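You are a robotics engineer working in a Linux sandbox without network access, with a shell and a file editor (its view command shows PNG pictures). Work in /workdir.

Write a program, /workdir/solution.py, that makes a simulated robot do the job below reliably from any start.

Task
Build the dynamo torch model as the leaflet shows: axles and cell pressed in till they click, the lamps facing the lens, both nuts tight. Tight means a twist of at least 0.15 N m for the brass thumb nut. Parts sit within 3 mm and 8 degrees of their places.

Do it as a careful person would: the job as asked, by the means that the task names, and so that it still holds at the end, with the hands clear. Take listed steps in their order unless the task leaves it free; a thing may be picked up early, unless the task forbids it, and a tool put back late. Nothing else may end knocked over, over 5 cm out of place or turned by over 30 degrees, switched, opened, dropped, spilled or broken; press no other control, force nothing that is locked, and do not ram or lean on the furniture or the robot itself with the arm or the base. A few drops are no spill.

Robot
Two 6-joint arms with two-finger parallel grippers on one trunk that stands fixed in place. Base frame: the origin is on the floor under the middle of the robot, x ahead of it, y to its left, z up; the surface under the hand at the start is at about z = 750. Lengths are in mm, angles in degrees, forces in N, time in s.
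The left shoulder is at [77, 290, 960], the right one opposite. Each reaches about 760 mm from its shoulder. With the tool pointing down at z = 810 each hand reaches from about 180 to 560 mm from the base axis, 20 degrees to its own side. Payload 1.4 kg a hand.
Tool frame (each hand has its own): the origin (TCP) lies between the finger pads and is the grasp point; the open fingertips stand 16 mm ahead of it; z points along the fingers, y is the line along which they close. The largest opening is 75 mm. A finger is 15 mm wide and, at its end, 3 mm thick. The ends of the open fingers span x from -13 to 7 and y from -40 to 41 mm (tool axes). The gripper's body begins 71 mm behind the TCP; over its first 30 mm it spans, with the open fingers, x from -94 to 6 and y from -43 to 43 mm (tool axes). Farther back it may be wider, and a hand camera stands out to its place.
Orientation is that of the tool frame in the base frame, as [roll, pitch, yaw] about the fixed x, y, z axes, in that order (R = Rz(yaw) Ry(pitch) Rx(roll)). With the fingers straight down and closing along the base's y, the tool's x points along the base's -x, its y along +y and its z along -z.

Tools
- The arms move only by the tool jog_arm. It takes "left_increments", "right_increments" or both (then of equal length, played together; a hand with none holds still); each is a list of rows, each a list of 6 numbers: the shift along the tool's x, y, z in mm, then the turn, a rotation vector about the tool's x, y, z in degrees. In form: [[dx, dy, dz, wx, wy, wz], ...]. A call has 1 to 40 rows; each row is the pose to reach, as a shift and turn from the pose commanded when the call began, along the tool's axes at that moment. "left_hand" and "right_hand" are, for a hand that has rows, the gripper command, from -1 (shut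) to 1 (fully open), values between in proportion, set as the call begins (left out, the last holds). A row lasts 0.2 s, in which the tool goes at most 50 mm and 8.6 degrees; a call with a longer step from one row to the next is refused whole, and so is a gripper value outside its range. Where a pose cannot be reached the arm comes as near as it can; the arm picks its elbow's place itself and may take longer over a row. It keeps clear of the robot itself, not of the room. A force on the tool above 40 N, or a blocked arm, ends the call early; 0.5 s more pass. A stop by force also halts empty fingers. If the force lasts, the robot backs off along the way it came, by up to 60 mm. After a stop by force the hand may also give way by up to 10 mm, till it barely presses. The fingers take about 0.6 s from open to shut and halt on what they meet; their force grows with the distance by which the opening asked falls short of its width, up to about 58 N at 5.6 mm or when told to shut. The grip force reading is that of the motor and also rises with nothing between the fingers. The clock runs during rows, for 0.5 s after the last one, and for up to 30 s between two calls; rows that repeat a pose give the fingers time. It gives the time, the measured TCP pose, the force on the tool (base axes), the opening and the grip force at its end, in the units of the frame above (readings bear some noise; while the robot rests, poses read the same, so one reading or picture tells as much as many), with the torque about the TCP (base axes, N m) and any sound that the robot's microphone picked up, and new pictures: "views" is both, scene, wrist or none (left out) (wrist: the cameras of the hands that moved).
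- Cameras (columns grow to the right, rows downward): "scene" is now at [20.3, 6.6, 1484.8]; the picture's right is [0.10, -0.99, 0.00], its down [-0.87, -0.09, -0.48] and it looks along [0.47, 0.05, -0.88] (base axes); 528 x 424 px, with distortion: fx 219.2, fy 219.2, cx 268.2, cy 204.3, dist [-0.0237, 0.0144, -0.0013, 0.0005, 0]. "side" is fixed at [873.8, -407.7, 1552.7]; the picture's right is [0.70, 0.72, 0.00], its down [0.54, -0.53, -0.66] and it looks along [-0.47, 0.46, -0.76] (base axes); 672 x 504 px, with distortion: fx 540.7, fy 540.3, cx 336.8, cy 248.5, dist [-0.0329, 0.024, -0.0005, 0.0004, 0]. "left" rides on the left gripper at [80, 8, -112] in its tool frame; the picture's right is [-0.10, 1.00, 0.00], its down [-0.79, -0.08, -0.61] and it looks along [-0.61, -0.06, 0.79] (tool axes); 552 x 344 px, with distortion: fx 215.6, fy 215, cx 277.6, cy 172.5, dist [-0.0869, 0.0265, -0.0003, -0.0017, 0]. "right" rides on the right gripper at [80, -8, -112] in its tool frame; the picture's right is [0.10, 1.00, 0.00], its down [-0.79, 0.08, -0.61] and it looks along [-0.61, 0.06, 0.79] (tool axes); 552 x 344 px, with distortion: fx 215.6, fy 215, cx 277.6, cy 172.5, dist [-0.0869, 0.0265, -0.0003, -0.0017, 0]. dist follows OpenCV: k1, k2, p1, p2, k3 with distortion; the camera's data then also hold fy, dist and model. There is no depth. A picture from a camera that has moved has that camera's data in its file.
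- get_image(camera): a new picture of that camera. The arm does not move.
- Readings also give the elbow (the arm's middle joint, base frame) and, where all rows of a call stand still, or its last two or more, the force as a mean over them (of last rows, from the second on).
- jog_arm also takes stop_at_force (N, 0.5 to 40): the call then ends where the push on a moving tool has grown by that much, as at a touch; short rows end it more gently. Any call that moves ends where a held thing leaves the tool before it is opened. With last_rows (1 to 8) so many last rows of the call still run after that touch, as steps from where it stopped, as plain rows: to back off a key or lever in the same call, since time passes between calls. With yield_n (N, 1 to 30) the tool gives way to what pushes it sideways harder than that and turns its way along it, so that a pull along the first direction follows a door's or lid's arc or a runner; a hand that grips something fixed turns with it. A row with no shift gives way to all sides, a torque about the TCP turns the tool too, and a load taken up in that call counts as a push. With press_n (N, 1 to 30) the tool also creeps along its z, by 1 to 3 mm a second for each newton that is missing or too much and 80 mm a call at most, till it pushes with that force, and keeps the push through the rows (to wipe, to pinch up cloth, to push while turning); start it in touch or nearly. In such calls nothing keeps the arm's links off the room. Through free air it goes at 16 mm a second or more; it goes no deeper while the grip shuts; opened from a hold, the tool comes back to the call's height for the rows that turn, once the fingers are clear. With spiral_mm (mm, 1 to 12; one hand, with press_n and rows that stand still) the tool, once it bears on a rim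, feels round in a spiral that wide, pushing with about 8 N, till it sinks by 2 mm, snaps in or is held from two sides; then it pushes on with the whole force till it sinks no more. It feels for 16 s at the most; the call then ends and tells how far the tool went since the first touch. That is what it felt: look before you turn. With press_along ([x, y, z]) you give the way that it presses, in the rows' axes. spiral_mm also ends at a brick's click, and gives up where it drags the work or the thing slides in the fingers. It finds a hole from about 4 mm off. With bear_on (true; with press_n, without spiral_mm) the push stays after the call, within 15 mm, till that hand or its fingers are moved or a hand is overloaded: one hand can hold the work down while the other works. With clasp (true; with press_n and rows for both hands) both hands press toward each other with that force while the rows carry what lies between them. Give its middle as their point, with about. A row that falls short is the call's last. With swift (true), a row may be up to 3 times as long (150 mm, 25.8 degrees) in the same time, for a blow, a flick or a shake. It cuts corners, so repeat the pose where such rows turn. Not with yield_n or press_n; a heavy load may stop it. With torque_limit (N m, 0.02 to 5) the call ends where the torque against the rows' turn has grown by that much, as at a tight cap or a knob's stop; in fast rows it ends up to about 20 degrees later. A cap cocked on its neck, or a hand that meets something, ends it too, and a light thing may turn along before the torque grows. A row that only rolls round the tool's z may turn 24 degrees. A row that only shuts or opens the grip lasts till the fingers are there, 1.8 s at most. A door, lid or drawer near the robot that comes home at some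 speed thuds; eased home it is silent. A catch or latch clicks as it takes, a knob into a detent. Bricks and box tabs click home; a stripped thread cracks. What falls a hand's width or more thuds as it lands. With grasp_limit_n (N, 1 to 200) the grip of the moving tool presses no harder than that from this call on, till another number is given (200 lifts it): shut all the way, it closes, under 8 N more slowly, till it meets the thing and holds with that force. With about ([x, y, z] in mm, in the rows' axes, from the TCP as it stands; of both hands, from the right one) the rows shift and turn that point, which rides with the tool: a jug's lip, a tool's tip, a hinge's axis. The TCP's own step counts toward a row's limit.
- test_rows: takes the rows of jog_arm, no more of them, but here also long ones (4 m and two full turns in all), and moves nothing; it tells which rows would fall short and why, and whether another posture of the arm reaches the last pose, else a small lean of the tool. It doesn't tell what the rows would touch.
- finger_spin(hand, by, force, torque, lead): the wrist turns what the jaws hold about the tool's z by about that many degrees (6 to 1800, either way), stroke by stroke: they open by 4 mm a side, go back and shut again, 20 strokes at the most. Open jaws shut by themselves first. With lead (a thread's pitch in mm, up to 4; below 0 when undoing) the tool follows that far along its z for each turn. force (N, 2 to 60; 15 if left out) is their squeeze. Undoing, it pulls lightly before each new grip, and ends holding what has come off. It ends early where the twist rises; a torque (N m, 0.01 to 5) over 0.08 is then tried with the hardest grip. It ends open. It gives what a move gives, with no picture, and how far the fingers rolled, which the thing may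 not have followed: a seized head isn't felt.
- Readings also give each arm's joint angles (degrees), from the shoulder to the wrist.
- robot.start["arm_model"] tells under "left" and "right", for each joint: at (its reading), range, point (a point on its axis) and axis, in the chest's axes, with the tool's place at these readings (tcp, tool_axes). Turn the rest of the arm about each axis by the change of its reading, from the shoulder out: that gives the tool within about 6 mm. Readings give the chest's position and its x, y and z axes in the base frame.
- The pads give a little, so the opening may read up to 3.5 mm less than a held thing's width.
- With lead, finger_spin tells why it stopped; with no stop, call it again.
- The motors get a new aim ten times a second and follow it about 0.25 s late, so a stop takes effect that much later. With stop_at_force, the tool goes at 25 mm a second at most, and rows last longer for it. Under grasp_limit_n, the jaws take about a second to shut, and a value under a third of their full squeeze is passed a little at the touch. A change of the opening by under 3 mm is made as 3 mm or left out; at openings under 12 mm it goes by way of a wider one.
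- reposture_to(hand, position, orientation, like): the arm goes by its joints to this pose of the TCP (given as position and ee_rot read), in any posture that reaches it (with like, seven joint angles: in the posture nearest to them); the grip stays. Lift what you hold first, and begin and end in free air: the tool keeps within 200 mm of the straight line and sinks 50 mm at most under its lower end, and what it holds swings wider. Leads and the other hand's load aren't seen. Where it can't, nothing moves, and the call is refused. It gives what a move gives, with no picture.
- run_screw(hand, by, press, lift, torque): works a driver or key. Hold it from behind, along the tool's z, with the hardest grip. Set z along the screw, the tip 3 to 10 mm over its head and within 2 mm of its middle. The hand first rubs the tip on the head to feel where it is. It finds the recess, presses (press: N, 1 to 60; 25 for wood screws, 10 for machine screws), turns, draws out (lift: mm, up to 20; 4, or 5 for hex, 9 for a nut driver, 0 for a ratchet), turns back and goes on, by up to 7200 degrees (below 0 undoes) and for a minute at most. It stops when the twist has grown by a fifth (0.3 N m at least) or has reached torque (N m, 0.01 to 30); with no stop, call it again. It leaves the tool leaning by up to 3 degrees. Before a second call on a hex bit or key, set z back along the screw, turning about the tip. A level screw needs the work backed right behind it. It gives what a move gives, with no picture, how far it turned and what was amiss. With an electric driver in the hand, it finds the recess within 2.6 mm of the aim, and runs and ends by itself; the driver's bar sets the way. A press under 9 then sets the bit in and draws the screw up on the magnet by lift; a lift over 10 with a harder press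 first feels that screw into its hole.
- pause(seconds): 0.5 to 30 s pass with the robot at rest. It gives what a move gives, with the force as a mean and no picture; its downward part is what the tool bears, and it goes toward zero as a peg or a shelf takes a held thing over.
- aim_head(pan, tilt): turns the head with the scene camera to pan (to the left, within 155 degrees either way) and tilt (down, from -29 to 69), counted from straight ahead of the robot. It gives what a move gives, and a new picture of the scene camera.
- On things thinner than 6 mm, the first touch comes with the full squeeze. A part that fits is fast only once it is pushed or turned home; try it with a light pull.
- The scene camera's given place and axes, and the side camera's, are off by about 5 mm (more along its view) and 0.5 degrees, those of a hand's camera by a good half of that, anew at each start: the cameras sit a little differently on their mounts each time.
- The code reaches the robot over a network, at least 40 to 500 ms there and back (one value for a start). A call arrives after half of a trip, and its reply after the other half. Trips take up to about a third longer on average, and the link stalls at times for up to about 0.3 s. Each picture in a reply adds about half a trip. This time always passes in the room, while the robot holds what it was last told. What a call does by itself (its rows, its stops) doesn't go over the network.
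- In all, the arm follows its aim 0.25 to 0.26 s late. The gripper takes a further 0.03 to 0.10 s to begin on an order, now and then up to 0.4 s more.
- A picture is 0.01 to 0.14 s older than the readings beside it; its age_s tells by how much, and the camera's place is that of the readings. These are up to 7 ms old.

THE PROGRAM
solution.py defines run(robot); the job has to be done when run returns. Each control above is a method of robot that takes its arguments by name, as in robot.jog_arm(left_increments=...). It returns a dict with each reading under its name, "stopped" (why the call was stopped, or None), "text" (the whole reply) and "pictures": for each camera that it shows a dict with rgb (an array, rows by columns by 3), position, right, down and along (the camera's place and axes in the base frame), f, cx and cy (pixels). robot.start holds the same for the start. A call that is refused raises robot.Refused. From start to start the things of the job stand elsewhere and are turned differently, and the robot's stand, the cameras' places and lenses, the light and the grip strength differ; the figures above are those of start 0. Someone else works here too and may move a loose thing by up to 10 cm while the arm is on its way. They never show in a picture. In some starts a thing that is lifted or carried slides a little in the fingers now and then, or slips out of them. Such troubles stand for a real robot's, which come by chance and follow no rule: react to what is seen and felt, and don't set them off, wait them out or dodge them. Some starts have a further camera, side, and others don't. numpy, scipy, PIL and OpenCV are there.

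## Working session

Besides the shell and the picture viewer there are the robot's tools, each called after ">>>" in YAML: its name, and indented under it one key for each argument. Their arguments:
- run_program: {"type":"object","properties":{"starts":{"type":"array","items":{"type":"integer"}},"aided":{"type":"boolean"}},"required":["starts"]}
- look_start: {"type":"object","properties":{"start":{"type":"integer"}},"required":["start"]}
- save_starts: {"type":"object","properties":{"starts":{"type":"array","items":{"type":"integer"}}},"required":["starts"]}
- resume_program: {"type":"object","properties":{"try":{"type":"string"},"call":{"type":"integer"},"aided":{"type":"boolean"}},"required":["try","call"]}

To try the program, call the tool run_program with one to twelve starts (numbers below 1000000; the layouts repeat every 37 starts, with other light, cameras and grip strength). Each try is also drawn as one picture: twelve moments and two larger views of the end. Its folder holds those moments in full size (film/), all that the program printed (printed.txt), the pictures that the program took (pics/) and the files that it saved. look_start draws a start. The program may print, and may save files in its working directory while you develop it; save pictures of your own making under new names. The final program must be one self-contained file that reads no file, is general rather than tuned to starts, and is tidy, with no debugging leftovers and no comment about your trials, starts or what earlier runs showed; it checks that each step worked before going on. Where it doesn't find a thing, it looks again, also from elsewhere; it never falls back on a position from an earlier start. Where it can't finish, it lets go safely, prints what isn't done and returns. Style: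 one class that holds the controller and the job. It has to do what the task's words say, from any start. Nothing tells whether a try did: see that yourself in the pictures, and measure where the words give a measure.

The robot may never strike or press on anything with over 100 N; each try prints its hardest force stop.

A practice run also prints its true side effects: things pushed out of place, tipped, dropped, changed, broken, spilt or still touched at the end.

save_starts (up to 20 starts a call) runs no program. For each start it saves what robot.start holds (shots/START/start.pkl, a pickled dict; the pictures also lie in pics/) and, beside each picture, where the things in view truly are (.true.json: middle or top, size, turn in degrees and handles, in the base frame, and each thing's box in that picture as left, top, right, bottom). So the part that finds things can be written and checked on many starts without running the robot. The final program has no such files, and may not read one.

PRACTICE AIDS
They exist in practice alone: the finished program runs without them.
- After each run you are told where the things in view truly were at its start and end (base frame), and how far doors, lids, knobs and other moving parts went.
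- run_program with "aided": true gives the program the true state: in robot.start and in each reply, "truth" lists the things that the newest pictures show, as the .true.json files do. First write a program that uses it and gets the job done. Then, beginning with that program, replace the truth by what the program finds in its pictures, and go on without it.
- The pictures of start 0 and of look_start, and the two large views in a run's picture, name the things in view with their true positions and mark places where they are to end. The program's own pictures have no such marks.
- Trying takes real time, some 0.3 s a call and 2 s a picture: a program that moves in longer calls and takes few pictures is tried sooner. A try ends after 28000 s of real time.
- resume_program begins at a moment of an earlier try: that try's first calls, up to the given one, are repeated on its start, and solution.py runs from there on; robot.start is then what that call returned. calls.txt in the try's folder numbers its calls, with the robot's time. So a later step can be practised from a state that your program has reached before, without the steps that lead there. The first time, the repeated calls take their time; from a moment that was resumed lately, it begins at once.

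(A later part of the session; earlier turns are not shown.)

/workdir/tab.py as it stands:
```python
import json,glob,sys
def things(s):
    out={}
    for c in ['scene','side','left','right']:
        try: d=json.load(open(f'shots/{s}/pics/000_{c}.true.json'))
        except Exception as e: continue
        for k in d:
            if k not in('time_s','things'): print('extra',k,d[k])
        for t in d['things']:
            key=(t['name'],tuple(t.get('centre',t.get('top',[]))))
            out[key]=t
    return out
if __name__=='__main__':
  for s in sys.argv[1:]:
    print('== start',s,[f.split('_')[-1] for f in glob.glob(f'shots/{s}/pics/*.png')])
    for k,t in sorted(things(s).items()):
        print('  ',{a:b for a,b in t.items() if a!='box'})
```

```bash
cd /workdir; cat > tab2.py <<'E'
from tab import things
import glob,collections,os
rows=collections.defaultdict(list)
for s in range(37):
    T=things(s)
    case=[t for t in T.values() if t['name']=='torch model case']
    c=case[0]['centre'] if case else [0,0,0]
    print(s,'case',c,case[0]['yaw'] if case else None,'side' if os.path.exists(f'shots/{s}/pics/000_side.png') else '',len(T))
    for k,t in sorted(T.items()):
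        rows[t['name']].append((s,[round(t['centre'][0]-c[0]),round(t['centre'][1]-c[1]),t['centre'][2]],t['centre'][:2],t['yaw'],t['tilt'],t['size']))
for n,r in rows.items():
    print('##',n,len(r), set(tuple(x[5]) for x in r))
    if n in('torch model case',): continue
    print('  '+' | '.join(f"{x[0]}:{x[1][0]},{x[1][1]},{x[1][2]:.0f} y{x[3]:.0f}"+(f" T{x[4]}" if x[4] else '') for x in r))
E
python3 tab2.py
```

```text
0 case [455.0, 95.0, 805.0] -90.0 side 16
1 case [355.0, 145.0, 805.0] -90.0 side 16
2 case [355.0, 195.0, 805.0] -90.0 side 16
3 case [355.0, 95.0, 805.0] -90.0 side 16
4 case [455.0, 45.0, 805.0] -90.0 side 16
5 case [459.0, 137.0, 805.0] -91.0 side 16
6 case [311.0, 51.0, 805.0] 90.0 side 16
7 case [355.0, 45.0, 805.0] -90.0 side 16
8 case [455.0, 95.0, 805.0] -90.0 side 16
9 case [355.0, 45.0, 805.0] -90.0 side 16
10 case [355.0, 145.0, 805.0] -90.0 side 16
11 case [410.0, 136.0, 805.0] -108.0 side 16
12 case [401.0, 149.0, 805.0] -78.0 side 16
13 case [393.0, 141.0, 805.0] -91.0 side 16
14 case [405.0, 95.0, 805.0] -90.0 side 16
15 case [355.0, 95.0, 805.0] -90.0 side 16
16 case [405.0, 195.0, 805.0] -90.0 side 16
17 case [405.0, 95.0, 805.0] -90.0 side 16
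18 case [405.0, 95.0, 805.0] -90.0 side 16
19 case [405.0, 45.0, 805.0] -90.0 side 16
20 case [455.0, 145.0, 805.0] -90.0 side 16
21 case [300.0, 122.0, 805.0] -93.0 side 16
22 case [455.0, 45.0, 805.0] -90.0 side 16
23 case [455.0, 145.0, 805.0] -90.0 side 16
24 case [405.0, 95.0, 805.0] -90.0 side 16
25 case [352.0, 146.0, 805.0] -90.0 side 16
26 case [355.0, 95.0, 805.0] -90.0 side 16
27 case [405.0, 95.0, 805.0] -90.0 side 16
28 case [405.0, -5.0, 805.0] -90.0 side 16
29 case [355.0, 145.0, 805.0] -90.0 side 16
30 case [355.0, 195.0, 805.0] -90.0 side 16
31 case [386.0, 44.0, 805.0] 83.0 side 16
32 case [405.0, 45.0, 805.0] -90.0 side 16
33 case [355.0, 195.0, 805.0] -90.0 side 16
34 case [352.0, -26.0, 805.0] -101.0 side 16
35 case [409.0, 84.0, 805.0] -66.0 side 16
36 case [370.0, 131.0, 805.0] -96.0 side 16
## black pinion 37 {(23.0, 23.0, 24.0)}
  0:-30,375,772 y-155 | 1:-193,344,761 y-84 T90 | 2:12,340,772 y-90 | 3:205,387,761 y-80 T90 | 4:-190,330,761 y90 T90 | 5:-81,413,761 y169 T90 | 6:-34,366,772 y109 | 7:-137,359,772 y89 | 8:-79,359,772 y-87 | 9:85,415,761 y7 T90 | 10:12,340,772 y-90 | 11:-55,378,772 y28 | 12:47,320,772 y-54 | 13:23,332,772 y-73 | 14:12,377,772 y-27 | 15:12,340,772 y-90 | 16:-192,326,761 y101 T90 | 17:31,406,761 y18 T90 | 18:23,409,761 y-6 T90 | 19:8,377,772 y95 | 20:138,401,761 y-4 T90 | 21:55,427,761 y8 T90 | 22:-91,362,772 y146 | 23:-98,403,761 y174 T90 | 24:-58,374,772 y21 | 25:-66,395,761 y171 T90 | 26:29,365,772 y-117 | 27:19,352,772 y-116 | 28:-45,368,772 y-26 | 29:34,393,761 y176 T90 | 30:12,340,772 y-90 | 31:23,372,772 y80 | 32:54,409,761 y-3 T90 | 33:31,374,772 y-7 | 34:-33,389,772 y-19 | 35:34,385,772 y50 | 36:29,380,772 y17
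## clear cover 37 {(220.0, 54.0, 5.0)}
  0:137,0,776 y-90 | 1:137,0,776 y-90 | 2:137,0,776 y-90 | 3:137,0,776 y-90 | 4:137,0,776 y-90 | 5:137,-1,776 y-91 | 6:181,-6,776 y-90 | 7:137,0,776 y-90 | 8:137,0,776 y-90 | 9:137,0,776 y-90 | 10:137,0,776 y-90 | 11:182,9,776 y-90 | 12:191,-4,776 y-90 | 13:137,-1,776 y-91 | 14:137,0,776 y-90 | 15:137,0,776 y-90 | 16:137,0,776 y-90 | 17:137,0,776 y-90 | 18:137,0,776 y-90 | 19:137,0,776 y-90 | 20:137,0,776 y-90 | 21:242,23,776 y-90 | 22:137,0,776 y-90 | 23:137,0,776 y-90 | 24:137,0,776 y-90 | 25:137,1,776 y-90 | 26:137,0,776 y-90 | 27:137,0,776 y-90 | 28:137,0,776 y-90 | 29:137,0,776 y-90 | 30:137,0,776 y-90 | 31:206,1,776 y-90 | 32:137,0,776 y-90 | 33:137,0,776 y-90 | 34:190,21,776 y-90 | 35:183,11,776 y-90 | 36:172,14,776 y-90
## copper coil 37 {(44.0, 44.0, 11.0)}
  0:-154,107,766 y34 | 1:37,215,766 y-90 | 2:37,215,766 y-90 | 3:-138,-25,766 y-143 | 4:37,215,766 y-90 | 5:135,198,766 y156 | 6:49,204,766 y72 | 7:37,215,766 y-90 | 8:-132,-11,766 y-145 | 9:-142,-19,766 y101 | 10:12,209,766 y20 | 11:82,224,766 y-90 | 12:91,211,766 y-90 | 13:58,265,766 y126 | 14:24,207,766 y-40 | 15:-157,23,766 y-76 | 16:18,233,766 y-138 | 17:28,225,766 y-67 | 18:-149,83,766 y4 | 19:45,199,766 y-91 | 20:-151,93,766 y95 | 21:144,255,766 y-173 | 22:-158,87,766 y21 | 23:18,284,766 y-90 | 24:-160,93,766 y-21 | 25:25,203,766 y-31 | 26:0,260,766 y-23 | 27:21,272,766 y39 | 28:-149,146,766 y-59 | 29:37,215,766 y-90 | 30:-149,126,766 y-144 | 31:76,211,766 y-125 | 32:26,191,766 y-86 | 33:37,215,766 y-90 | 34:64,237,766 y49 | 35:73,216,766 y76 | 36:62,232,766 y-8
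## lamp board 37 {(17.0, 50.0, 40.0)}
  0:19,-221,780 y-13 | 1:2,-191,780 y-99 | 2:-104,-211,780 y-123 | 3:-82,-206,780 y175 | 4:-58,-236,780 y-156 | 5:-21,-213,780 y-91 | 6:28,-201,780 y-93 | 7:38,-201,780 y115 | 8:22,-203,780 y28 | 9:-18,-214,780 y-90 | 10:85,-207,780 y177 | 11:27,-205,780 y-90 | 12:69,-234,780 y81 | 13:-91,-204,780 y-39 | 14:26,-237,780 y158 | 15:-61,-222,780 y27 | 16:7,-233,780 y107 | 17:-67,-200,780 y-88 | 18:-80,-240,780 y-17 | 19:-18,-214,780 y-90 | 20:-87,-233,780 y57 | 21:150,-163,780 y-173 | 22:32,-188,780 y77 | 23:44,-222,780 y174 | 24:-18,-214,780 y-90 | 25:-85,-224,780 y-39 | 26:-61,-201,780 y-64 | 27:-97,-214,780 y-110 | 28:-18,-214,780 y-90 | 29:-110,-211,780 y71 | 30:-18,-214,780 y-90 | 31:51,-213,780 y-90 | 32:34,-213,780 y-179 | 33:-71,-193,780 y33 | 34:-13,-231,780 y1 | 35:28,-203,780 y-90 | 36:49,-203,780 y166
## model flywheel 37 {(54.0, 54.0, 12.0)}
  0:176,208,766 y-14 | 1:142,150,766 y89 | 2:167,187,766 y148 | 3:138,225,766 y-5 | 4:151,192,766 y126 | 5:-127,78,766 y97 | 6:206,180,766 y-105 | 7:137,203,766 y104 | 8:184,217,764 y-133 T19 | 9:153,302,766 y52 | 10:148,207,766 y86 | 11:175,171,766 y71 | 12:217,214,766 y-144 | 13:181,161,765 y26 T22 | 14:104,222,766 y-180 | 15:143,191,766 y17 | 16:-133,58,766 y-42 | 17:148,175,766 y-168 | 18:109,228,766 y-67 | 19:139,167,766 y-59 | 20:126,178,766 y-76 | 21:261,251,766 y-45 | 22:3,210,766 y-8 | 23:99,214,766 y-163 | 24:155,150,766 y154 | 25:-126,22,766 y-90 | 26:-136,11,766 y24 | 27:169,188,766 y47 | 28:154,179,766 y-52 | 29:184,243,764 y-148 T18 | 30:114,224,766 y-85 | 31:191,216,766 y-90 | 32:183,225,764 y167 T19 | 33:144,198,766 y-139 | 34:175,236,766 y-90 | 35:209,183,766 y-139 | 36:143,236,766 y-11
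## model lens 37 {(5.0, 50.0, 40.0)}
  0:-18,-340,780 y-90 | 1:-18,-340,780 y-90 | 2:-18,-340,780 y-90 | 3:-18,-340,780 y-90 | 4:-18,-340,780 y-90 | 5:-22,-339,780 y-91 | 6:26,-346,780 y-90 | 7:-18,-340,780 y-90 | 8:-18,-340,780 y-90 | 9:-18,-340,780 y-90 | 10:-18,-340,780 y-90 | 11:27,-331,780 y-90 | 12:36,-344,780 y-90 | 13:-21,-340,780 y-91 | 14:-18,-340,780 y-90 | 15:-18,-340,780 y-90 | 16:-18,-340,780 y-90 | 17:-18,-340,780 y-90 | 18:-18,-340,780 y-90 | 19:-18,-340,780 y-90 | 20:-18,-340,780 y-90 | 21:87,-317,780 y-90 | 22:-18,-340,780 y-90 | 23:-18,-340,780 y-90 | 24:-18,-340,780 y-90 | 25:-15,-340,780 y-90 | 26:-18,-340,780 y-90 | 27:-18,-340,780 y-90 | 28:-18,-340,780 y-90 | 29:-18,-340,780 y-90 | 30:-18,-340,780 y-90 | 31:51,-339,780 y-90 | 32:-18,-340,780 y-90 | 33:-18,-340,780 y-90 | 34:35,-319,780 y-90 | 35:28,-329,780 y-90 | 36:17,-326,780 y-90
## model reflector 37 {(20.0, 50.0, 36.0)}
  0:-197,-407,760 y134 T90 | 1:158,-405,760 y-79 T90 | 2:36,-272,778 y160 | 3:31,-416,760 y-154 T90 | 4:-9,-305,778 y79 | 5:35,-286,778 y30 | 6:26,-281,778 y-90 | 7:-25,-399,768 y111 | 8:-92,-329,778 y75 | 9:-18,-395,775 y-17 T15 | 10:-79,-421,760 y9 T90 | 11:27,-266,778 y-90 | 12:36,-279,778 y-90 | 13:38,-286,778 y-136 | 14:-119,-267,778 y40 | 15:82,-337,778 y58 | 16:51,-362,778 y139 | 17:-41,-413,760 y-127 T90 | 18:-158,-379,778 y-89 | 19:-154,-412,760 y-109 T90 | 20:76,-415,760 y91 T90 | 21:79,-350,778 y110 | 22:-74,-291,778 y-70 | 23:28,-395,774 y-11 T16 | 24:43,-368,778 y169 | 25:-100,-415,760 y-12 T90 | 26:-157,-412,760 y166 T90 | 27:-148,-342,778 y-132 | 28:-87,-337,778 y173 | 29:50,-292,778 y-140 | 30:-155,-367,778 y15 | 31:89,-397,774 y-143 T15 | 32:148,-377,778 y108 | 33:-85,-278,778 y-147 | 34:-123,-381,760 y-28 T90 | 35:-41,-326,778 y-21 | 36:-134,-377,768 y34
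## red switch block 37 {(24.0, 14.0, 21.0)}
  0:-161,-152,770 y143 | 1:-139,-146,770 y-126 | 2:-118,-111,770 y71 | 3:-119,-104,770 y-142 | 4:-137,-179,770 y136 | 5:-118,-194,770 y-28 | 6:-110,-237,770 y85 | 7:-104,-142,770 y160 | 8:164,-180,770 y35 | 9:-149,-178,770 y-56 | 10:-130,-196,770 y103 | 11:-115,-222,770 y-7 | 12:-99,-202,770 y179 | 13:-147,-212,770 y44 | 14:-134,-121,770 y58 | 15:-145,-236,770 y-146 | 16:-188,-115,757 y-93 T90 | 17:-161,-111,770 y66 | 18:-137,-195,770 y-152 | 19:-100,-184,770 y-113 | 20:-152,-201,770 y162 | 21:-41,-210,770 y118 | 22:87,-184,770 y140 | 23:112,-163,770 y-148 | 24:-188,-131,757 y-89 T90 | 25:-144,-169,770 y-49 | 26:-130,-136,770 y-49 | 27:160,-140,770 y-24 | 28:-139,-119,770 y145 | 29:-118,-119,770 y-34 | 30:-117,-190,770 y13 | 31:-76,-232,770 y112 | 32:-113,-117,770 y126 | 33:131,-147,770 y8 | 34:218,-202,770 y-11 | 35:-84,-207,770 y-168 | 36:-141,-200,765 y-169 T30
## short white pinion 37 {(23.0, 23.0, 14.0)}
  0:59,189,767 y179 | 1:25,287,767 y-63 | 2:-129,39,767 y179 | 3:-148,140,767 y-113 | 4:-12,248,767 y176 | 5:124,136,767 y-13 | 6:-130,198,762 y-168 T29 | 7:12,280,767 y-90 | 8:-145,169,767 y114 | 9:-174,166,762 y-167 T32 | 10:-101,204,767 y-44 | 11:75,294,767 y129 | 12:81,259,767 y-87 | 13:-114,15,767 y117 | 14:126,159,767 y84 | 15:39,282,767 y-3 | 16:176,154,767 y-75 | 17:15,299,767 y-18 | 18:152,162,767 y-13 | 19:12,280,767 y-90 | 20:53,301,767 y-102 | 21:264,175,767 y-131 | 22:131,158,767 y109 | 23:-137,104,767 y178 | 24:64,241,767 y165 | 25:189,285,757 y-150 | 26:130,160,767 y-153 | 27:-138,140,767 y-55 | 28:-172,31,762 y159 T34 | 29:-136,-7,767 y155 | 30:31,202,767 y-55 | 31:268,302,761 y92 T90 | 32:-183,11,761 y-80 T90 | 33:-161,156,767 y58 | 34:48,330,767 y61 | 35:86,331,767 y73 | 36:130,149,767 y-83
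## spacer sleeve 74 {(16.0, 16.0, 48.0)}
  0:-188,-257,757 y-100 T90 | 0:-97,-232,784 y178 | 1:-77,-342,784 y131 | 1:-70,-248,784 y24 | 2:-16,-254,784 y63 | 2:97,-270,784 y-94 | 3:-23,-312,784 y142 | 3:20,-212,784 y-55 | 4:28,-210,784 y140 | 4:34,-261,784 y33 | 5:-151,-288,784 y-96 | 5:94,-217,784 y-6 | 6:-66,-288,784 y-34 | 6:-37,-229,784 y157 | 7:103,-218,784 y78 | 7:157,-332,784 y91 | 8:-95,-394,774 y143 | 8:-76,-239,784 y-11 | 9:53,-375,784 y-151 | 9:89,-206,784 y98 | 10:38,-215,784 y-3 | 10:103,-321,784 y79 | 11:3,-380,774 y-179 | 11:130,-224,784 y5 | 12:-25,-217,784 y-25 | 12:3,-379,784 y107 | 13:-158,-262,784 y-91 | 13:132,-189,784 y27 | 14:-68,-215,784 y-20 | 14:127,-388,774 y126 | 15:33,-236,784 y68 | 15:90,-263,784 y24 | 16:-96,-343,784 y105 | 16:-89,-213,784 y-81 | 17:-24,-309,784 y14 | 17:67,-215,784 y-90 | 18:-152,-279,784 y-106 | 18:66,-196,784 y32 | 19:51,-393,774 y59 | 19:96,-210,784 y109 | 20:-27,-192,784 y79 | 20:36,-281,784 y-167 | 21:-66,-291,774 y26 | 21:139,-227,784 y-105 | 22:33,-256,784 y77 | 22:50,-307,784 y72 | 23:40,-271,784 y127 | 23:89,-220,784 y163 | 24:39,-206,784 y159 | 24:131,-390,774 y-53 | 25:45,-198,784 y25 | 25:127,-388,774 y139 | 26:94,-187,784 y-68 | 26:143,-367,784 y-148 | 27:32,-365,784 y69 | 27:88,-222,784 y153 | 28:61,-318,784 y-177 | 28:77,-188,784 y-14 | 29:67,-215,784 y-90 | 29:119,-404,757 y175 T90 | 30:-78,-231,784 y-85 | 30:101,-260,784 y-86 | 31:89,-306,784 y-144 | 31:160,-190,784 y123 | 32:-72,-240,784 y111 | 32:-71,-415,757 y179 T90 | 33:76,-185,784 y-131 | 33:90,-300,784 y-176 | 34:151,-198,784 y-10 | 34:156,-266,784 y35 | 35:-4,-233,784 y-177 | 35:33,-386,774 y-141 | 36:91,-195,784 y-50 | 36:201,-269,784 y-170
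## steel axle 74 {(8.0, 8.0, 54.0)}
  0:132,-270,787 y-90 | 0:132,-215,787 y-90 | 1:132,-270,787 y-90 | 1:132,-215,787 y-90 | 2:132,-270,787 y-90 | 2:132,-215,787 y-90 | 3:132,-270,787 y-90 | 3:132,-215,787 y-90 | 4:132,-270,787 y-90 | 4:132,-215,787 y-90 | 5:128,-271,787 y-91 | 5:129,-216,787 y-91 | 6:176,-276,787 y-90 | 6:176,-221,787 y-90 | 7:132,-270,787 y-90 | 7:132,-215,787 y-90 | 8:132,-270,787 y-90 | 8:132,-215,787 y-90 | 9:132,-270,787 y-90 | 9:132,-215,787 y-90 | 10:132,-270,787 y-90 | 10:132,-215,787 y-90 | 11:177,-261,787 y-90 | 11:177,-206,787 y-90 | 12:186,-274,787 y-90 | 12:186,-219,787 y-90 | 13:130,-271,787 y-91 | 13:130,-216,787 y-91 | 14:132,-270,787 y-90 | 14:132,-215,787 y-90 | 15:132,-270,787 y-90 | 15:132,-215,787 y-90 | 16:132,-270,787 y-90 | 16:132,-215,787 y-90 | 17:132,-270,787 y-90 | 17:132,-215,787 y-90 | 18:132,-270,787 y-90 | 18:132,-215,787 y-90 | 19:132,-270,787 y-90 | 19:132,-215,787 y-90 | 20:132,-270,787 y-90 | 20:132,-215,787 y-90 | 21:237,-247,787 y-90 | 21:237,-192,787 y-90 | 22:132,-270,787 y-90 | 22:132,-215,787 y-90 | 23:132,-270,787 y-90 | 23:132,-215,787 y-90 | 24:132,-270,787 y-90 | 24:132,-215,787 y-90 | 25:134,-269,787 y-90 | 25:134,-214,787 y-90 | 26:132,-270,787 y-90 | 26:132,-215,787 y-90 | 27:132,-270,787 y-90 | 27:132,-215,787 y-90 | 28:132,-270,787 y-90 | 28:132,-215,787 y-90 | 29:132,-270,787 y-90 | 29:132,-215,787 y-90 | 30:132,-270,787 y-90 | 30:132,-215,787 y-90 | 31:201,-269,787 y-90 | 31:201,-214,787 y-90 | 32:132,-270,787 y-90 | 32:132,-215,787 y-90 | 33:132,-270,787 y-90 | 33:132,-215,787 y-90 | 34:185,-249,787 y-90 | 34:185,-194,787 y-90 | 35:178,-259,787 y-90 | 35:178,-204,787 y-90 | 36:167,-256,787 y-90 | 36:167,-201,787 y-90
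## toothed lever 37 {(129.0, 93.0, 10.0)}
  0:-113,260,765 y-113 | 1:-80,253,765 y-69 | 2:-101,270,765 y-153 | 3:-42,303,765 y-16 | 4:-89,268,765 y-90 | 5:-86,269,765 y-91 | 6:-54,233,765 y89 | 7:-89,268,765 y-90 | 8:-89,268,765 y-90 | 9:-109,285,765 y100 | 10:-98,309,765 y-177 | 11:-44,277,765 y-90 | 12:-60,266,765 y63 | 13:-104,251,765 y117 | 14:-89,268,765 y-90 | 15:-118,275,765 y129 | 16:-89,268,765 y-90 | 17:-113,269,765 y149 | 18:-130,313,765 y-98 | 19:-110,245,765 y40 | 20:-85,281,765 y-99 | 21:24,242,765 y-177 | 22:-89,268,765 y-90 | 23:-89,268,765 y-90 | 24:-89,268,765 y-90 | 25:-101,249,765 y44 | 26:-116,292,765 y72 | 27:-120,265,765 y-86 | 28:-89,268,765 y-90 | 29:-95,267,765 y-164 | 30:-89,268,765 y-90 | 31:-51,251,765 y-103 | 32:-96,257,765 y-5 | 33:-101,315,765 y-58 | 34:-65,283,765 y-120 | 35:-43,279,765 y-90 | 36:-54,282,765 y-90
## torch model case 37 {(310.0, 156.0, 91.0)}
## yellow gear 37 {(83.0, 83.0, 19.0)}
  0:176,321,769 y28 | 1:149,273,769 y55 | 2:112,320,769 y-90 | 3:112,320,769 y-90 | 4:91,318,769 y93 | 5:39,279,769 y-18 | 6:156,314,769 y-90 | 7:112,320,769 y-90 | 8:112,320,769 y-90 | 9:30,235,769 y-13 | 10:112,320,769 y-90 | 11:202,276,769 y126 | 12:166,316,769 y-90 | 13:165,260,769 y-10 | 14:112,320,769 y-90 | 15:112,320,769 y-90 | 16:175,302,769 y-149 | 17:112,320,769 y-90 | 18:112,320,769 y-90 | 19:112,320,769 y-90 | 20:137,283,769 y-104 | 21:217,343,769 y-90 | 22:161,301,769 y-123 | 23:112,320,769 y-90 | 24:112,320,769 y-90 | 25:110,321,769 y-90 | 26:121,274,769 y48 | 27:130,315,769 y141 | 28:112,320,769 y-90 | 29:76,305,769 y-171 | 30:112,320,769 y-90 | 31:181,321,769 y-90 | 32:112,320,769 y-90 | 33:158,314,769 y-84 | 34:224,334,769 y29 | 35:187,290,769 y101 | 36:147,334,769 y-90
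```

```bash
cd /workdir; mkdir -p v; cat > crop.py <<'E'
import sys,cv2
def crop(src,x0,y0,x1,y1,s,out):
    im=cv2.imread(src); im=im[y0:y1,x0:x1]
    cv2.imwrite(out,cv2.resize(im,None,fx=s,fy=s,interpolation=cv2.INTER_CUBIC))
if __name__=='__main__':
    a=sys.argv
    crop(a[1],*map(int,a[2:6]),float(a[6]),a[7] if len(a)>7 else 'v/c.png')
E
python3 crop.py shots/0/pics/000_side.png 100 110 600 480 2.5 v/a.png; python3 crop.py shots/1/pics/000_side.png 60 50 500 460 2.6 v/b.png; python3 -c "
import json
for s in range(37):
    d=json.load(open(f'shots/{s}/pics/000_side.json')); e=json.load(open(f'shots/{s}/pics/000_left.json'));g=json.load(open(f'shots/{s}/pics/000_scene.json')); print(s,d['position'],d['f'],e['f'],e['cx'],e['cy'],e['dist'],g['position'],g['f'])
"
```

```text
0 [873.8, -407.7, 1552.7] 540.7 215.6 277.6 172.5 [-0.0869, 0.0265, -0.0003, -0.0017, 0] [20.3, 6.6, 1484.8] 219.2
1 [223.4, 887.1, 1426.5] 528.2 215.6 277.6 172.5 [-0.0869, 0.0265, -0.0003, -0.0017, 0] [11.3, 20.5, 1479.7] 219.7
2 [772.2, 796.5, 1360.3] 557.3 215.6 277.6 172.5 [-0.0869, 0.0265, -0.0003, -0.0017, 0] [14.6, 23.9, 1483.3] 265.4
3 [792.6, 765.5, 1942.0] 657.5 215.6 277.6 172.5 [-0.0869, 0.0265, -0.0003, -0.0017, 0] [15.7, 6.3, 1480.6] 224.2
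4 [349.5, 750.0, 1450.4] 505.0 215.6 277.6 172.5 [-0.0869, 0.0265, -0.0003, -0.0017, 0] [28.3, -2.1, 1492.9] 246.0
5 [232.1, 829.5, 1503.8] 517.8 215.6 277.6 172.5 [-0.0869, 0.0265, -0.0003, -0.0017, 0] [17.9, 19.5, 1484.9] 247.4
6 [798.7, 255.7, 1674.5] 509.7 215.6 277.6 172.5 [-0.0869, 0.0265, -0.0003, -0.0017, 0] [16.0, 4.5, 1480.7] 270.4
7 [699.1, 488.3, 1635.4] 534.6 215.6 277.6 172.5 [-0.0869, 0.0265, -0.0003, -0.0017, 0] [14.9, 7.1, 1480.0] 264.0
8 [-36.7, -561.2, 1974.0] 639.9 215.6 277.6 172.5 [-0.0869, 0.0265, -0.0003, -0.0017, 0] [23.4, 5.7, 1487.7] 254.5
9 [790.1, -700.2, 1429.1] 657.5 215.6 277.6 172.5 [-0.0869, 0.0265, -0.0003, -0.0017, 0] [21.9, 1.7, 1486.0] 285.6
10 [786.3, -708.0, 1442.3] 646.0 215.6 277.6 172.5 [-0.0869, 0.0265, -0.0003, -0.0017, 0] [15.0, 4.6, 1479.9] 216.6
11 [813.1, -500.4, 1979.7] 657.5 215.6 277.6 172.5 [-0.0869, 0.0265, -0.0003, -0.0017, 0] [12.3, 23.0, 1481.3] 246.9
12 [535.3, -775.9, 1470.3] 657.5 215.6 277.6 172.5 [-0.0869, 0.0265, -0.0003, -0.0017, 0] [20.6, 13.7, 1486.1] 258.0
13 [855.1, -380.5, 1426.2] 541.3 215.6 277.6 172.5 [-0.0869, 0.0265, -0.0003, -0.0017, 0] [16.4, 21.7, 1484.2] 245.7
14 [391.2, -667.8, 1636.1] 577.8 215.6 277.6 172.5 [-0.0869, 0.0265, -0.0003, -0.0017, 0] [28.3, 8.1, 1493.5] 262.1
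15 [779.7, 1016.2, 1612.5] 657.5 215.6 277.6 172.5 [-0.0869, 0.0265, -0.0003, -0.0017, 0] [24.0, 6.8, 1488.5] 245.3
16 [795.1, -202.5, 1624.6] 549.0 215.6 277.6 172.5 [-0.0869, 0.0265, -0.0003, -0.0017, 0] [13.0, 20.8, 1481.1] 228.1
17 [842.5, 356.4, 1674.9] 558.6 215.6 277.6 172.5 [-0.0869, 0.0265, -0.0003, -0.0017, 0] [19.6, 8.1, 1484.2] 252.6
18 [827.6, -51.6, 1709.2] 612.4 215.6 277.6 172.5 [-0.0869, 0.0265, -0.0003, -0.0017, 0] [19.1, 8.3, 1483.8] 222.7
19 [840.0, 465.1, 1611.1] 542.6 215.6 277.6 172.5 [-0.0869, 0.0265, -0.0003, -0.0017, 0] [18.6, 1.0, 1482.9] 261.5
20 [837.8, -659.0, 1491.5] 603.0 215.6 277.6 172.5 [-0.0869, 0.0265, -0.0003, -0.0017, 0] [19.3, 17.1, 1485.6] 256.5
21 [732.7, -665.3, 1425.5] 546.1 215.6 277.6 172.5 [-0.0869, 0.0265, -0.0003, -0.0017, 0] [23.4, 10.9, 1488.4] 209.1
22 [283.6, 716.5, 1502.0] 477.2 215.6 277.6 172.5 [-0.0869, 0.0265, -0.0003, -0.0017, 0] [22.3, -0.7, 1486.3] 224.9
23 [837.4, 741.9, 1538.3] 559.1 215.6 277.6 172.5 [-0.0869, 0.0265, -0.0003, -0.0017, 0] [31.1, 8.8, 1497.1] 208.7
24 [600.1, -656.1, 1389.5] 520.8 215.6 277.6 172.5 [-0.0869, 0.0265, -0.0003, -0.0017, 0] [18.1, 7.2, 1482.8] 217.7
25 [329.2, -981.8, 1539.1] 657.5 215.6 277.6 172.5 [-0.0869, 0.0265, -0.0003, -0.0017, 0] [13.3, 16.5, 1480.3] 269.3
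26 [703.2, 633.0, 1507.9] 520.4 215.6 277.6 172.5 [-0.0869, 0.0265, -0.0003, -0.0017, 0] [15.2, 9.0, 1480.5] 255.6
27 [448.5, -643.1, 1661.8] 607.5 215.6 277.6 172.5 [-0.0869, 0.0265, -0.0003, -0.0017, 0] [16.5, 12.8, 1482.2] 213.4
28 [744.0, 495.3, 1592.6] 514.1 215.6 277.6 172.5 [-0.0869, 0.0265, -0.0003, -0.0017, 0] [10.7, 7.8, 1476.9] 211.2
29 [770.4, 788.9, 1415.3] 557.5 215.6 277.6 172.5 [-0.0869, 0.0265, -0.0003, -0.0017, 0] [16.2, 18.6, 1483.2] 246.2
30 [214.2, 902.3, 1420.0] 515.4 215.6 277.6 172.5 [-0.0869, 0.0265, -0.0003, -0.0017, 0] [7.0, 27.5, 1478.8] 229.9
31 [812.1, -620.9, 1415.3] 518.9 215.6 277.6 172.5 [-0.0869, 0.0265, -0.0003, -0.0017, 0] [22.6, 2.9, 1486.8] 274.3
32 [746.6, 451.9, 1663.2] 522.1 215.6 277.6 172.5 [-0.0869, 0.0265, -0.0003, -0.0017, 0] [19.6, 1.7, 1483.9] 279.2
33 [825.6, 388.4, 1723.8] 556.5 215.6 277.6 172.5 [-0.0869, 0.0265, -0.0003, -0.0017, 0] [7.9, 22.3, 1477.8] 215.5
34 [800.2, -513.1, 1561.4] 528.6 215.6 277.6 172.5 [-0.0869, 0.0265, -0.0003, -0.0017, 0] [21.6, -3.4, 1485.7] 210.0
35 [0.8, -313.5, 1732.1] 570.8 215.6 277.6 172.5 [-0.0869, 0.0265, -0.0003, -0.0017, 0] [25.3, 10.9, 1490.3] 281.1
36 [585.9, -521.0, 1692.9] 603.1 215.6 277.6 172.5 [-0.0869, 0.0265, -0.0003, -0.0017, 0] [16.9, 13.9, 1482.7] 260.7
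```

View /workdir/v/a.png

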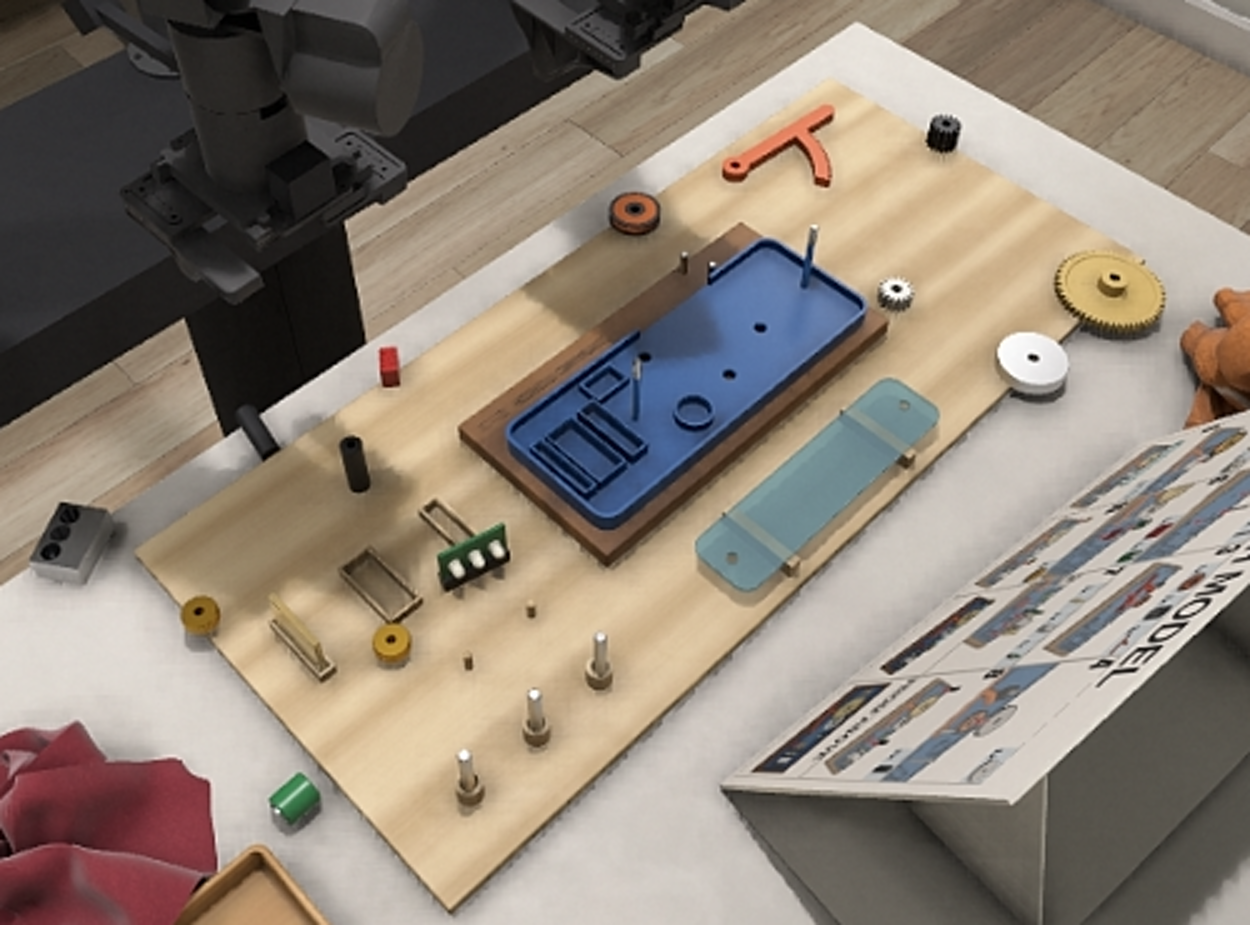

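View /workdir/v/b.png

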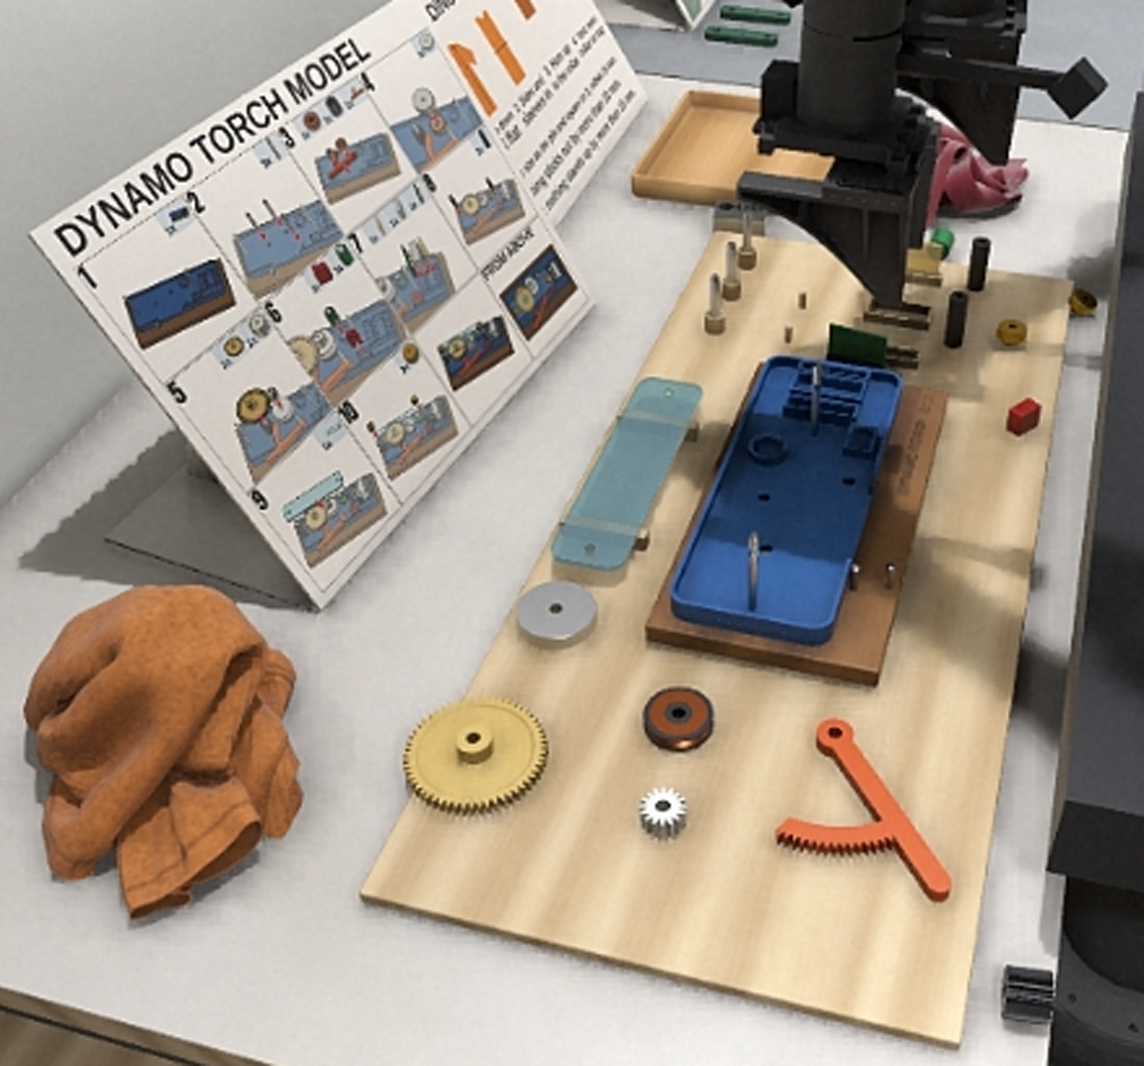

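```bash
cd /workdir; cat > geo.py <<'E'
import numpy as np, cv2, json, pickle
class Cam:
    def __init__(s,d,rgb=None):
        s.p=np.array(d['position'],float); s.R=np.array([d['right'],d['down'],d['along']],float).T
        U,_,V=np.linalg.svd(s.R); s.R=U@V
        s.K=np.array([[d['f'],0,d['cx']],[0,d.get('fy',d['f']),d['cy']],[0,0,1]],float); s.dist=np.array(d['dist'],float)
        s.rgb=d.get('rgb',rgb)
    def proj(s,P):
        P=np.asarray(P,float).reshape(-1,3); c=(P-s.p)@s.R
        x=c[:,0]/c[:,2]; y=c[:,1]/c[:,2]; r2=x*x+y*y; k1,k2,p1,p2,k3=s.dist
        g=1+k1*r2+k2*r2*r2+k3*r2**3
        xd=x*g+2*p1*x*y+p2*(r2+2*x*x); yd=y*g+p1*(r2+2*y*y)+2*p2*x*y
        return np.c_[s.K[0,0]*xd+s.K[0,2],s.K[1,1]*yd+s.K[1,2]]
    def ray(s,uv):
        uv=np.asarray(uv,float).reshape(-1,1,2)
        n=cv2.undistortPointsIter(uv,s.K,s.dist,None,None,(cv2.TERM_CRITERIA_COUNT|cv2.TERM_CRITERIA_EPS,50,1e-9)).reshape(-1,2)
        d=np.c_[n,np.ones(len(n))]@s.R.T
        return d/np.linalg.norm(d,axis=1)[:,None]
    def hit(s,uv,z):
        d=s.ray(uv); return s.p+d*((z-s.p[2])/d[:,2])[:,None]
def load(path):
    d=json.load(open(path+'.json')); return Cam(d,cv2.imread(path+'.png')[:,:,::-1])
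def tri(cams,uvs):
    A=np.zeros((3,3));b=np.zeros(3)
    for c,u in zip(cams,uvs):
        d=c.ray(u)[0]; M=np.eye(3)-np.outer(d,d); A+=M; b+=M@c.p
    return np.linalg.solve(A,b)
E
python3 -c "
from geo import *
import cv2,scipy,sys
print(cv2.__version__,scipy.__version__,np.__version__,sys.version)
c=load('shots/1/pics/000_side'); s=load('shots/1/pics/000_scene')
print(c.hit([[183,284],[289,165]],752))
print(tri([c,s],[[71,140],[269,38]]))
print(c.hit([[199,395],[429,452],[470,158],[336,140]],760))
"; pip list 2>/dev/null | head -50; which gcc g++ cc
```

```text
4.12.0 1.16.1 2.3.5 3.13.15 (main, Aug  5 2026, 12:25:43) [GCC 15.3.0]
[[663.49788784 325.65016566 752.        ]
 [609.01028738 -90.70739195 752.        ]]
[ 812.55818289  305.09936171 1011.16875065]
[[ 529.39001461  529.70932015  760.        ]
 [ 195.82845423  527.49958422  760.        ]
 [ 205.19815358 -220.96058907  760.        ]
 [ 530.1885513  -215.93513668  760.        ]]which: no gcc in (/usr/local/sbin:/usr/local/bin:/usr/sbin:/usr/bin:/sbin:/bin)
which: no g++ in (/usr/local/sbin:/usr/local/bin:/usr/sbin:/usr/bin:/sbin:/bin)
which: no cc in (/usr/local/sbin:/usr/local/bin:/usr/sbin:/usr/bin:/sbin:/bin)
```

```bash
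cd /workdir; cat > solution.py <<'E'
import numpy as np, pickle, os, time
from scipy.spatial.transform import Rotation as Rot
def rot(rpy): return Rot.from_euler('xyz',rpy,degrees=True).as_matrix()
DOWN=np.diag([-1.,1,-1])
def Rz(a): return Rot.from_euler('z',a,degrees=True).as_matrix()
def Ry(a): return Rot.from_euler('y',a,degrees=True).as_matrix()
class C:
    def __init__(s,robot):
        s.r=robot; s.last=robot.start
        s.cmd={h:(np.array(s.last[h+'_position'],float),rot(s.last[h+'_ee_rot'])) for h in('left','right')}
    def move(s,h,p,R,step=30,hold=2,**kw):
        p0,R0=s.cmd[h]; d=R0.T@(np.array(p,float)-p0); w=Rot.from_matrix(R0.T@R).as_rotvec(degrees=True)
        n=int(max(1,np.ceil(np.linalg.norm(d)/step),np.ceil(np.linalg.norm(w)/7)))
        rows=[list(np.r_[d,w]*(i+1)/n) for i in range(n)]; rows+=[rows[-1]]*hold
        t=time.time()
        s.last=s.r.jog_arm(**{h+'_increments':[[float(x) for x in r] for r in rows]},**kw)
        s.cmd[h]=(np.array(p,float),R)
        e=np.array(s.last[h+'_position'])-p; er=Rot.from_matrix(rot(s.last[h+'_ee_rot'])@R.T).as_rotvec(degrees=True)
        print(h,np.round(p),'err',e.round(1),er.round(1),'F',s.last[h+'_wrist_force'],s.last['stopped'],'t',s.last['t'],'wall %.1f'%(time.time()-t))
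        return s.last
def run(robot):
    print(os.getcwd(),os.listdir('.'),os.cpu_count(),[a for a in dir(robot) if a[0]!='_'])
    c=C(robot)
    c.move('right',[280,-300,985],DOWN)
    print(c.last['text']); print(c.last.keys())
    R=Ry(-45)@DOWN
    print(robot.test_rows(left_increments=[[0,0,100,0,0,0],[-600,0,0,0,0,0]])['text'])
    for z,x in ((990,715),(900,665),(830,625)):
        for y in (260,160,60,-20) if z!=900 else (-20,60,160,260):
            c.move('left',[x-20,y,z],R,views='wrist')
    print(c.last['text'])
    c.move('left',[450,200,950],DOWN,views='wrist')
    c.move('left',[380,200,900],DOWN,views='wrist')
    c.move('left',[380,100,900],DOWN,views='wrist')
    c.move('left',[380,350,900],DOWN,views='wrist')
    c.move('left',[300,400,950],DOWN,views='both')
E
```

```text
(no output)
```

>>> run_program:
  starts: [1]
  aided: true

```text
start 1: the program ran to its end; ended at 39 s after 19 calls; force stops 0; side effects: none; picture: runs/004_start1/film.png
truly, at the start (base frame, mm): torch model case middle [355.0, 145.0, 805.0], turned -90.0 degrees; toothed lever middle [275.0, 398.0, 765.0], turned -69.0 degrees; black pinion middle [162.0, 489.0, 761.0], turned -84.0 degrees; copper coil middle [392.0, 360.0, 766.0], turned -90.0 degrees; model flywheel middle [497.0, 295.0, 766.0], turned 89.0 degrees; short white pinion middle [380.0, 432.0, 767.0], turned -63.0 degrees; yellow gear middle [504.0, 418.0, 769.0], turned 55.0 degrees; red switch block middle [216.0, -1.0, 770.0], turned -126.0 degrees; lamp board middle [357.0, -46.0, 780.0], turned -99.0 degrees; model reflector middle [513.0, -260.0, 760.0], turned -79.0 degrees; model lens middle [337.0, -195.0, 780.0], turned -90.0 degrees; spacer sleeve middle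 [285.0, -103.0, 784.0], turned 24.0 degrees; spacer sleeve middle [278.0, -197.0, 784.0], turned 131.0 degrees; clear cover middle [492.0, 145.0, 776.0], turned -90.0 degrees; steel axle middle [487.0, -70.0, 787.0], turned -90.0 degrees; steel axle middle [487.0, -125.0, 787.0], turned -90.0 degrees
truly, at the end (base frame, mm): torch model case middle [355.0, 145.0, 805.0], turned -90.0 degrees; toothed lever middle [275.0, 398.0, 765.0], turned -69.0 degrees; black pinion middle [162.0, 489.0, 761.0], turned -84.0 degrees; copper coil middle [392.0, 360.0, 766.0], turned -90.0 degrees; model flywheel middle [497.0, 295.0, 766.0], turned 89.0 degrees; short white pinion middle [380.0, 432.0, 767.0], turned -63.0 degrees; yellow gear middle [504.0, 418.0, 769.0], turned 55.0 degrees; red switch block middle [216.0, -1.0, 770.0], turned -126.0 degrees; lamp board middle [357.0, -46.0, 780.0], turned -99.0 degrees; model reflector middle [513.0, -260.0, 760.0], turned -79.0 degrees; model lens middle [337.0, -195.0, 780.0], turned -90.0 degrees; spacer sleeve middle [285.0, -103.0, 784.0], turned 24.0 degrees; spacer sleeve middle [278.0, -197.0, 784.0], turned 131.0 degrees; clear cover middle [492.0, 145.0, 776.0], turned -90.0 degrees; steel axle middle [487.0, -70.0, 787.0], turned -90.0 degrees; steel axle middle [487.0, -125.0, 787.0], turned -90.0 degrees
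-0.1, -0.3] None t 6.3 wall 2.7
left [695 160 990] err [-38.7  64.6  -6.8] [ 0.   4.6 -0.1] F [0.4, 0.1, -0.5] None t 7.6 wall 1.6
left [695  60 990] err [-39.8 148.7  -9. ] [-0.1  4.5 -0.1] F [-0.6, 0.0, -0.7] None t 8.7 wall 1.2
left [695 -20 990] err [-40.1 219.7 -11.2] [-0.1  4.5 -0.3] F [0.2, 0.0, -0.2] None t 9.8 wall 1.1
left [645 -20 900] err [-46.8 221.3  -5.8] [-0.1  4.1 -0.3] F [0.8, -0.3, -0.7] None t 11.9 wall 1.7
left [645  60 900] err [-47.2 221.4  -6.3] [-0.1  4.1  0.1] F [-1.4, 0.1, 0.1] None t 13.9 wall 1.8
left [645 160 900] err [-47.2 220.1   0.5] [-0.1  3.1  0.1] F [-1.0, 0.0, 0.1] None t 16.0 wall 1.7
left [645 260 900] err [-4.720e+01  2.192e+02 -1.000e-01] [-0.1  3.4  0.1] F [-0.5, -0.3, 0.2] None t 18.1 wall 1.8
left [605 260 830] err [-51.5 219.6  -2.4] [-0.3  3.9  0. ] F [0.9, 0.7, -0.6] None t 20.0 wall 1.9
left [605 160 830] err [-49.7 218.6  -1.8] [-0.3  3.8 -0.4] F [2.0, -0.2, 0.0] None t 22.0 wall 2.2
left [605  60 830] err [-51.8 217.6  -1.9] [-0.2  3.8 -0.3] F [0.5, -0.1, -0.9] None t 24.1 wall 1.9
left [605 -20 830] err [-51.4 218.2   3.1] [-0.3  3.2 -0.3] F [-0.3, 0.8, 0.2] None t 26.1 wall 1.9
t: 26.1
left_position: [553.6, 198.2, 833.1]
left_ee_rot: [-179.6, 41.8, -180.0]
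left_wrist_force: [-0.3, 0.8, 0.2]
left_mean force: [-0.7, 0.0, 0.07]
left_ft_torque: [0.0, -0.03, 0.03]
left_gripper_width: 75.0
left_grasp_force: 0.1
left_joint angles: [13.6, 33.9, 0.0, 102.8, 2.3, 98.6, 10.2]
left_elbow: [222.9, 261.0, 1178.9]
right_position: [279.5, -301.7, 985.6]
right_ee_rot: [-179.4, 0.2, -180.0]
right_wrist_force: [-0.2, 0.1, -0.3]
right_mean force: [0.18, -0.21, 0.43]
right_ft_torque: [0.01, 0.0, 0.0]
right_gripper_width: 75.0
right_grasp_force: 0.2
right_joint angles: [0.0, -2.1, 0.0, 105.3, 76.6, 90.6, 0.0]
right_elbow: [70.9, -300.0, 1224.1]
left joints allow a turn about the tool's z of: [130.0, -110.0]
chest position: [0.1, -0.1, 960.0]
chest axes: [[1.0, 0.0, 0.0], [0.0, 1.0, 0.0], [0.0, 0.0, 1.0]]
head pan, tilt: [19.7, 66.1]
left [450 200 950] err [-42.7 218.2  10.4] [-0.3  3.5  0. ] F [-0.8, -1.1, 0.2] None t 29.4 wall 2.5
left [380 200 900] err [-44.5 219.4  13.5] [-0.5  3.9 -0.1] F [0.4, 0.2, 0.1] None t 31.2 wall 2.1
left [380 100 900] err [-44.1 220.5  14. ] [-0.2  3.8 -0.2] F [1.0, 1.4, -0.3] None t 33.3 wall 2.0
left [380 350 900] err [-45.9 217.8  15.6] [-0.2  3.4  0.1] F [0.1, 0.0, 0.6] None t 36.5 wall 2.9
left [300 400 950] err [-42.1 220.4  14.5] [-0.7  3.8  0.1] F [-1.0, -0.2, -1.0] None t 38.5 wall 2.7
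```

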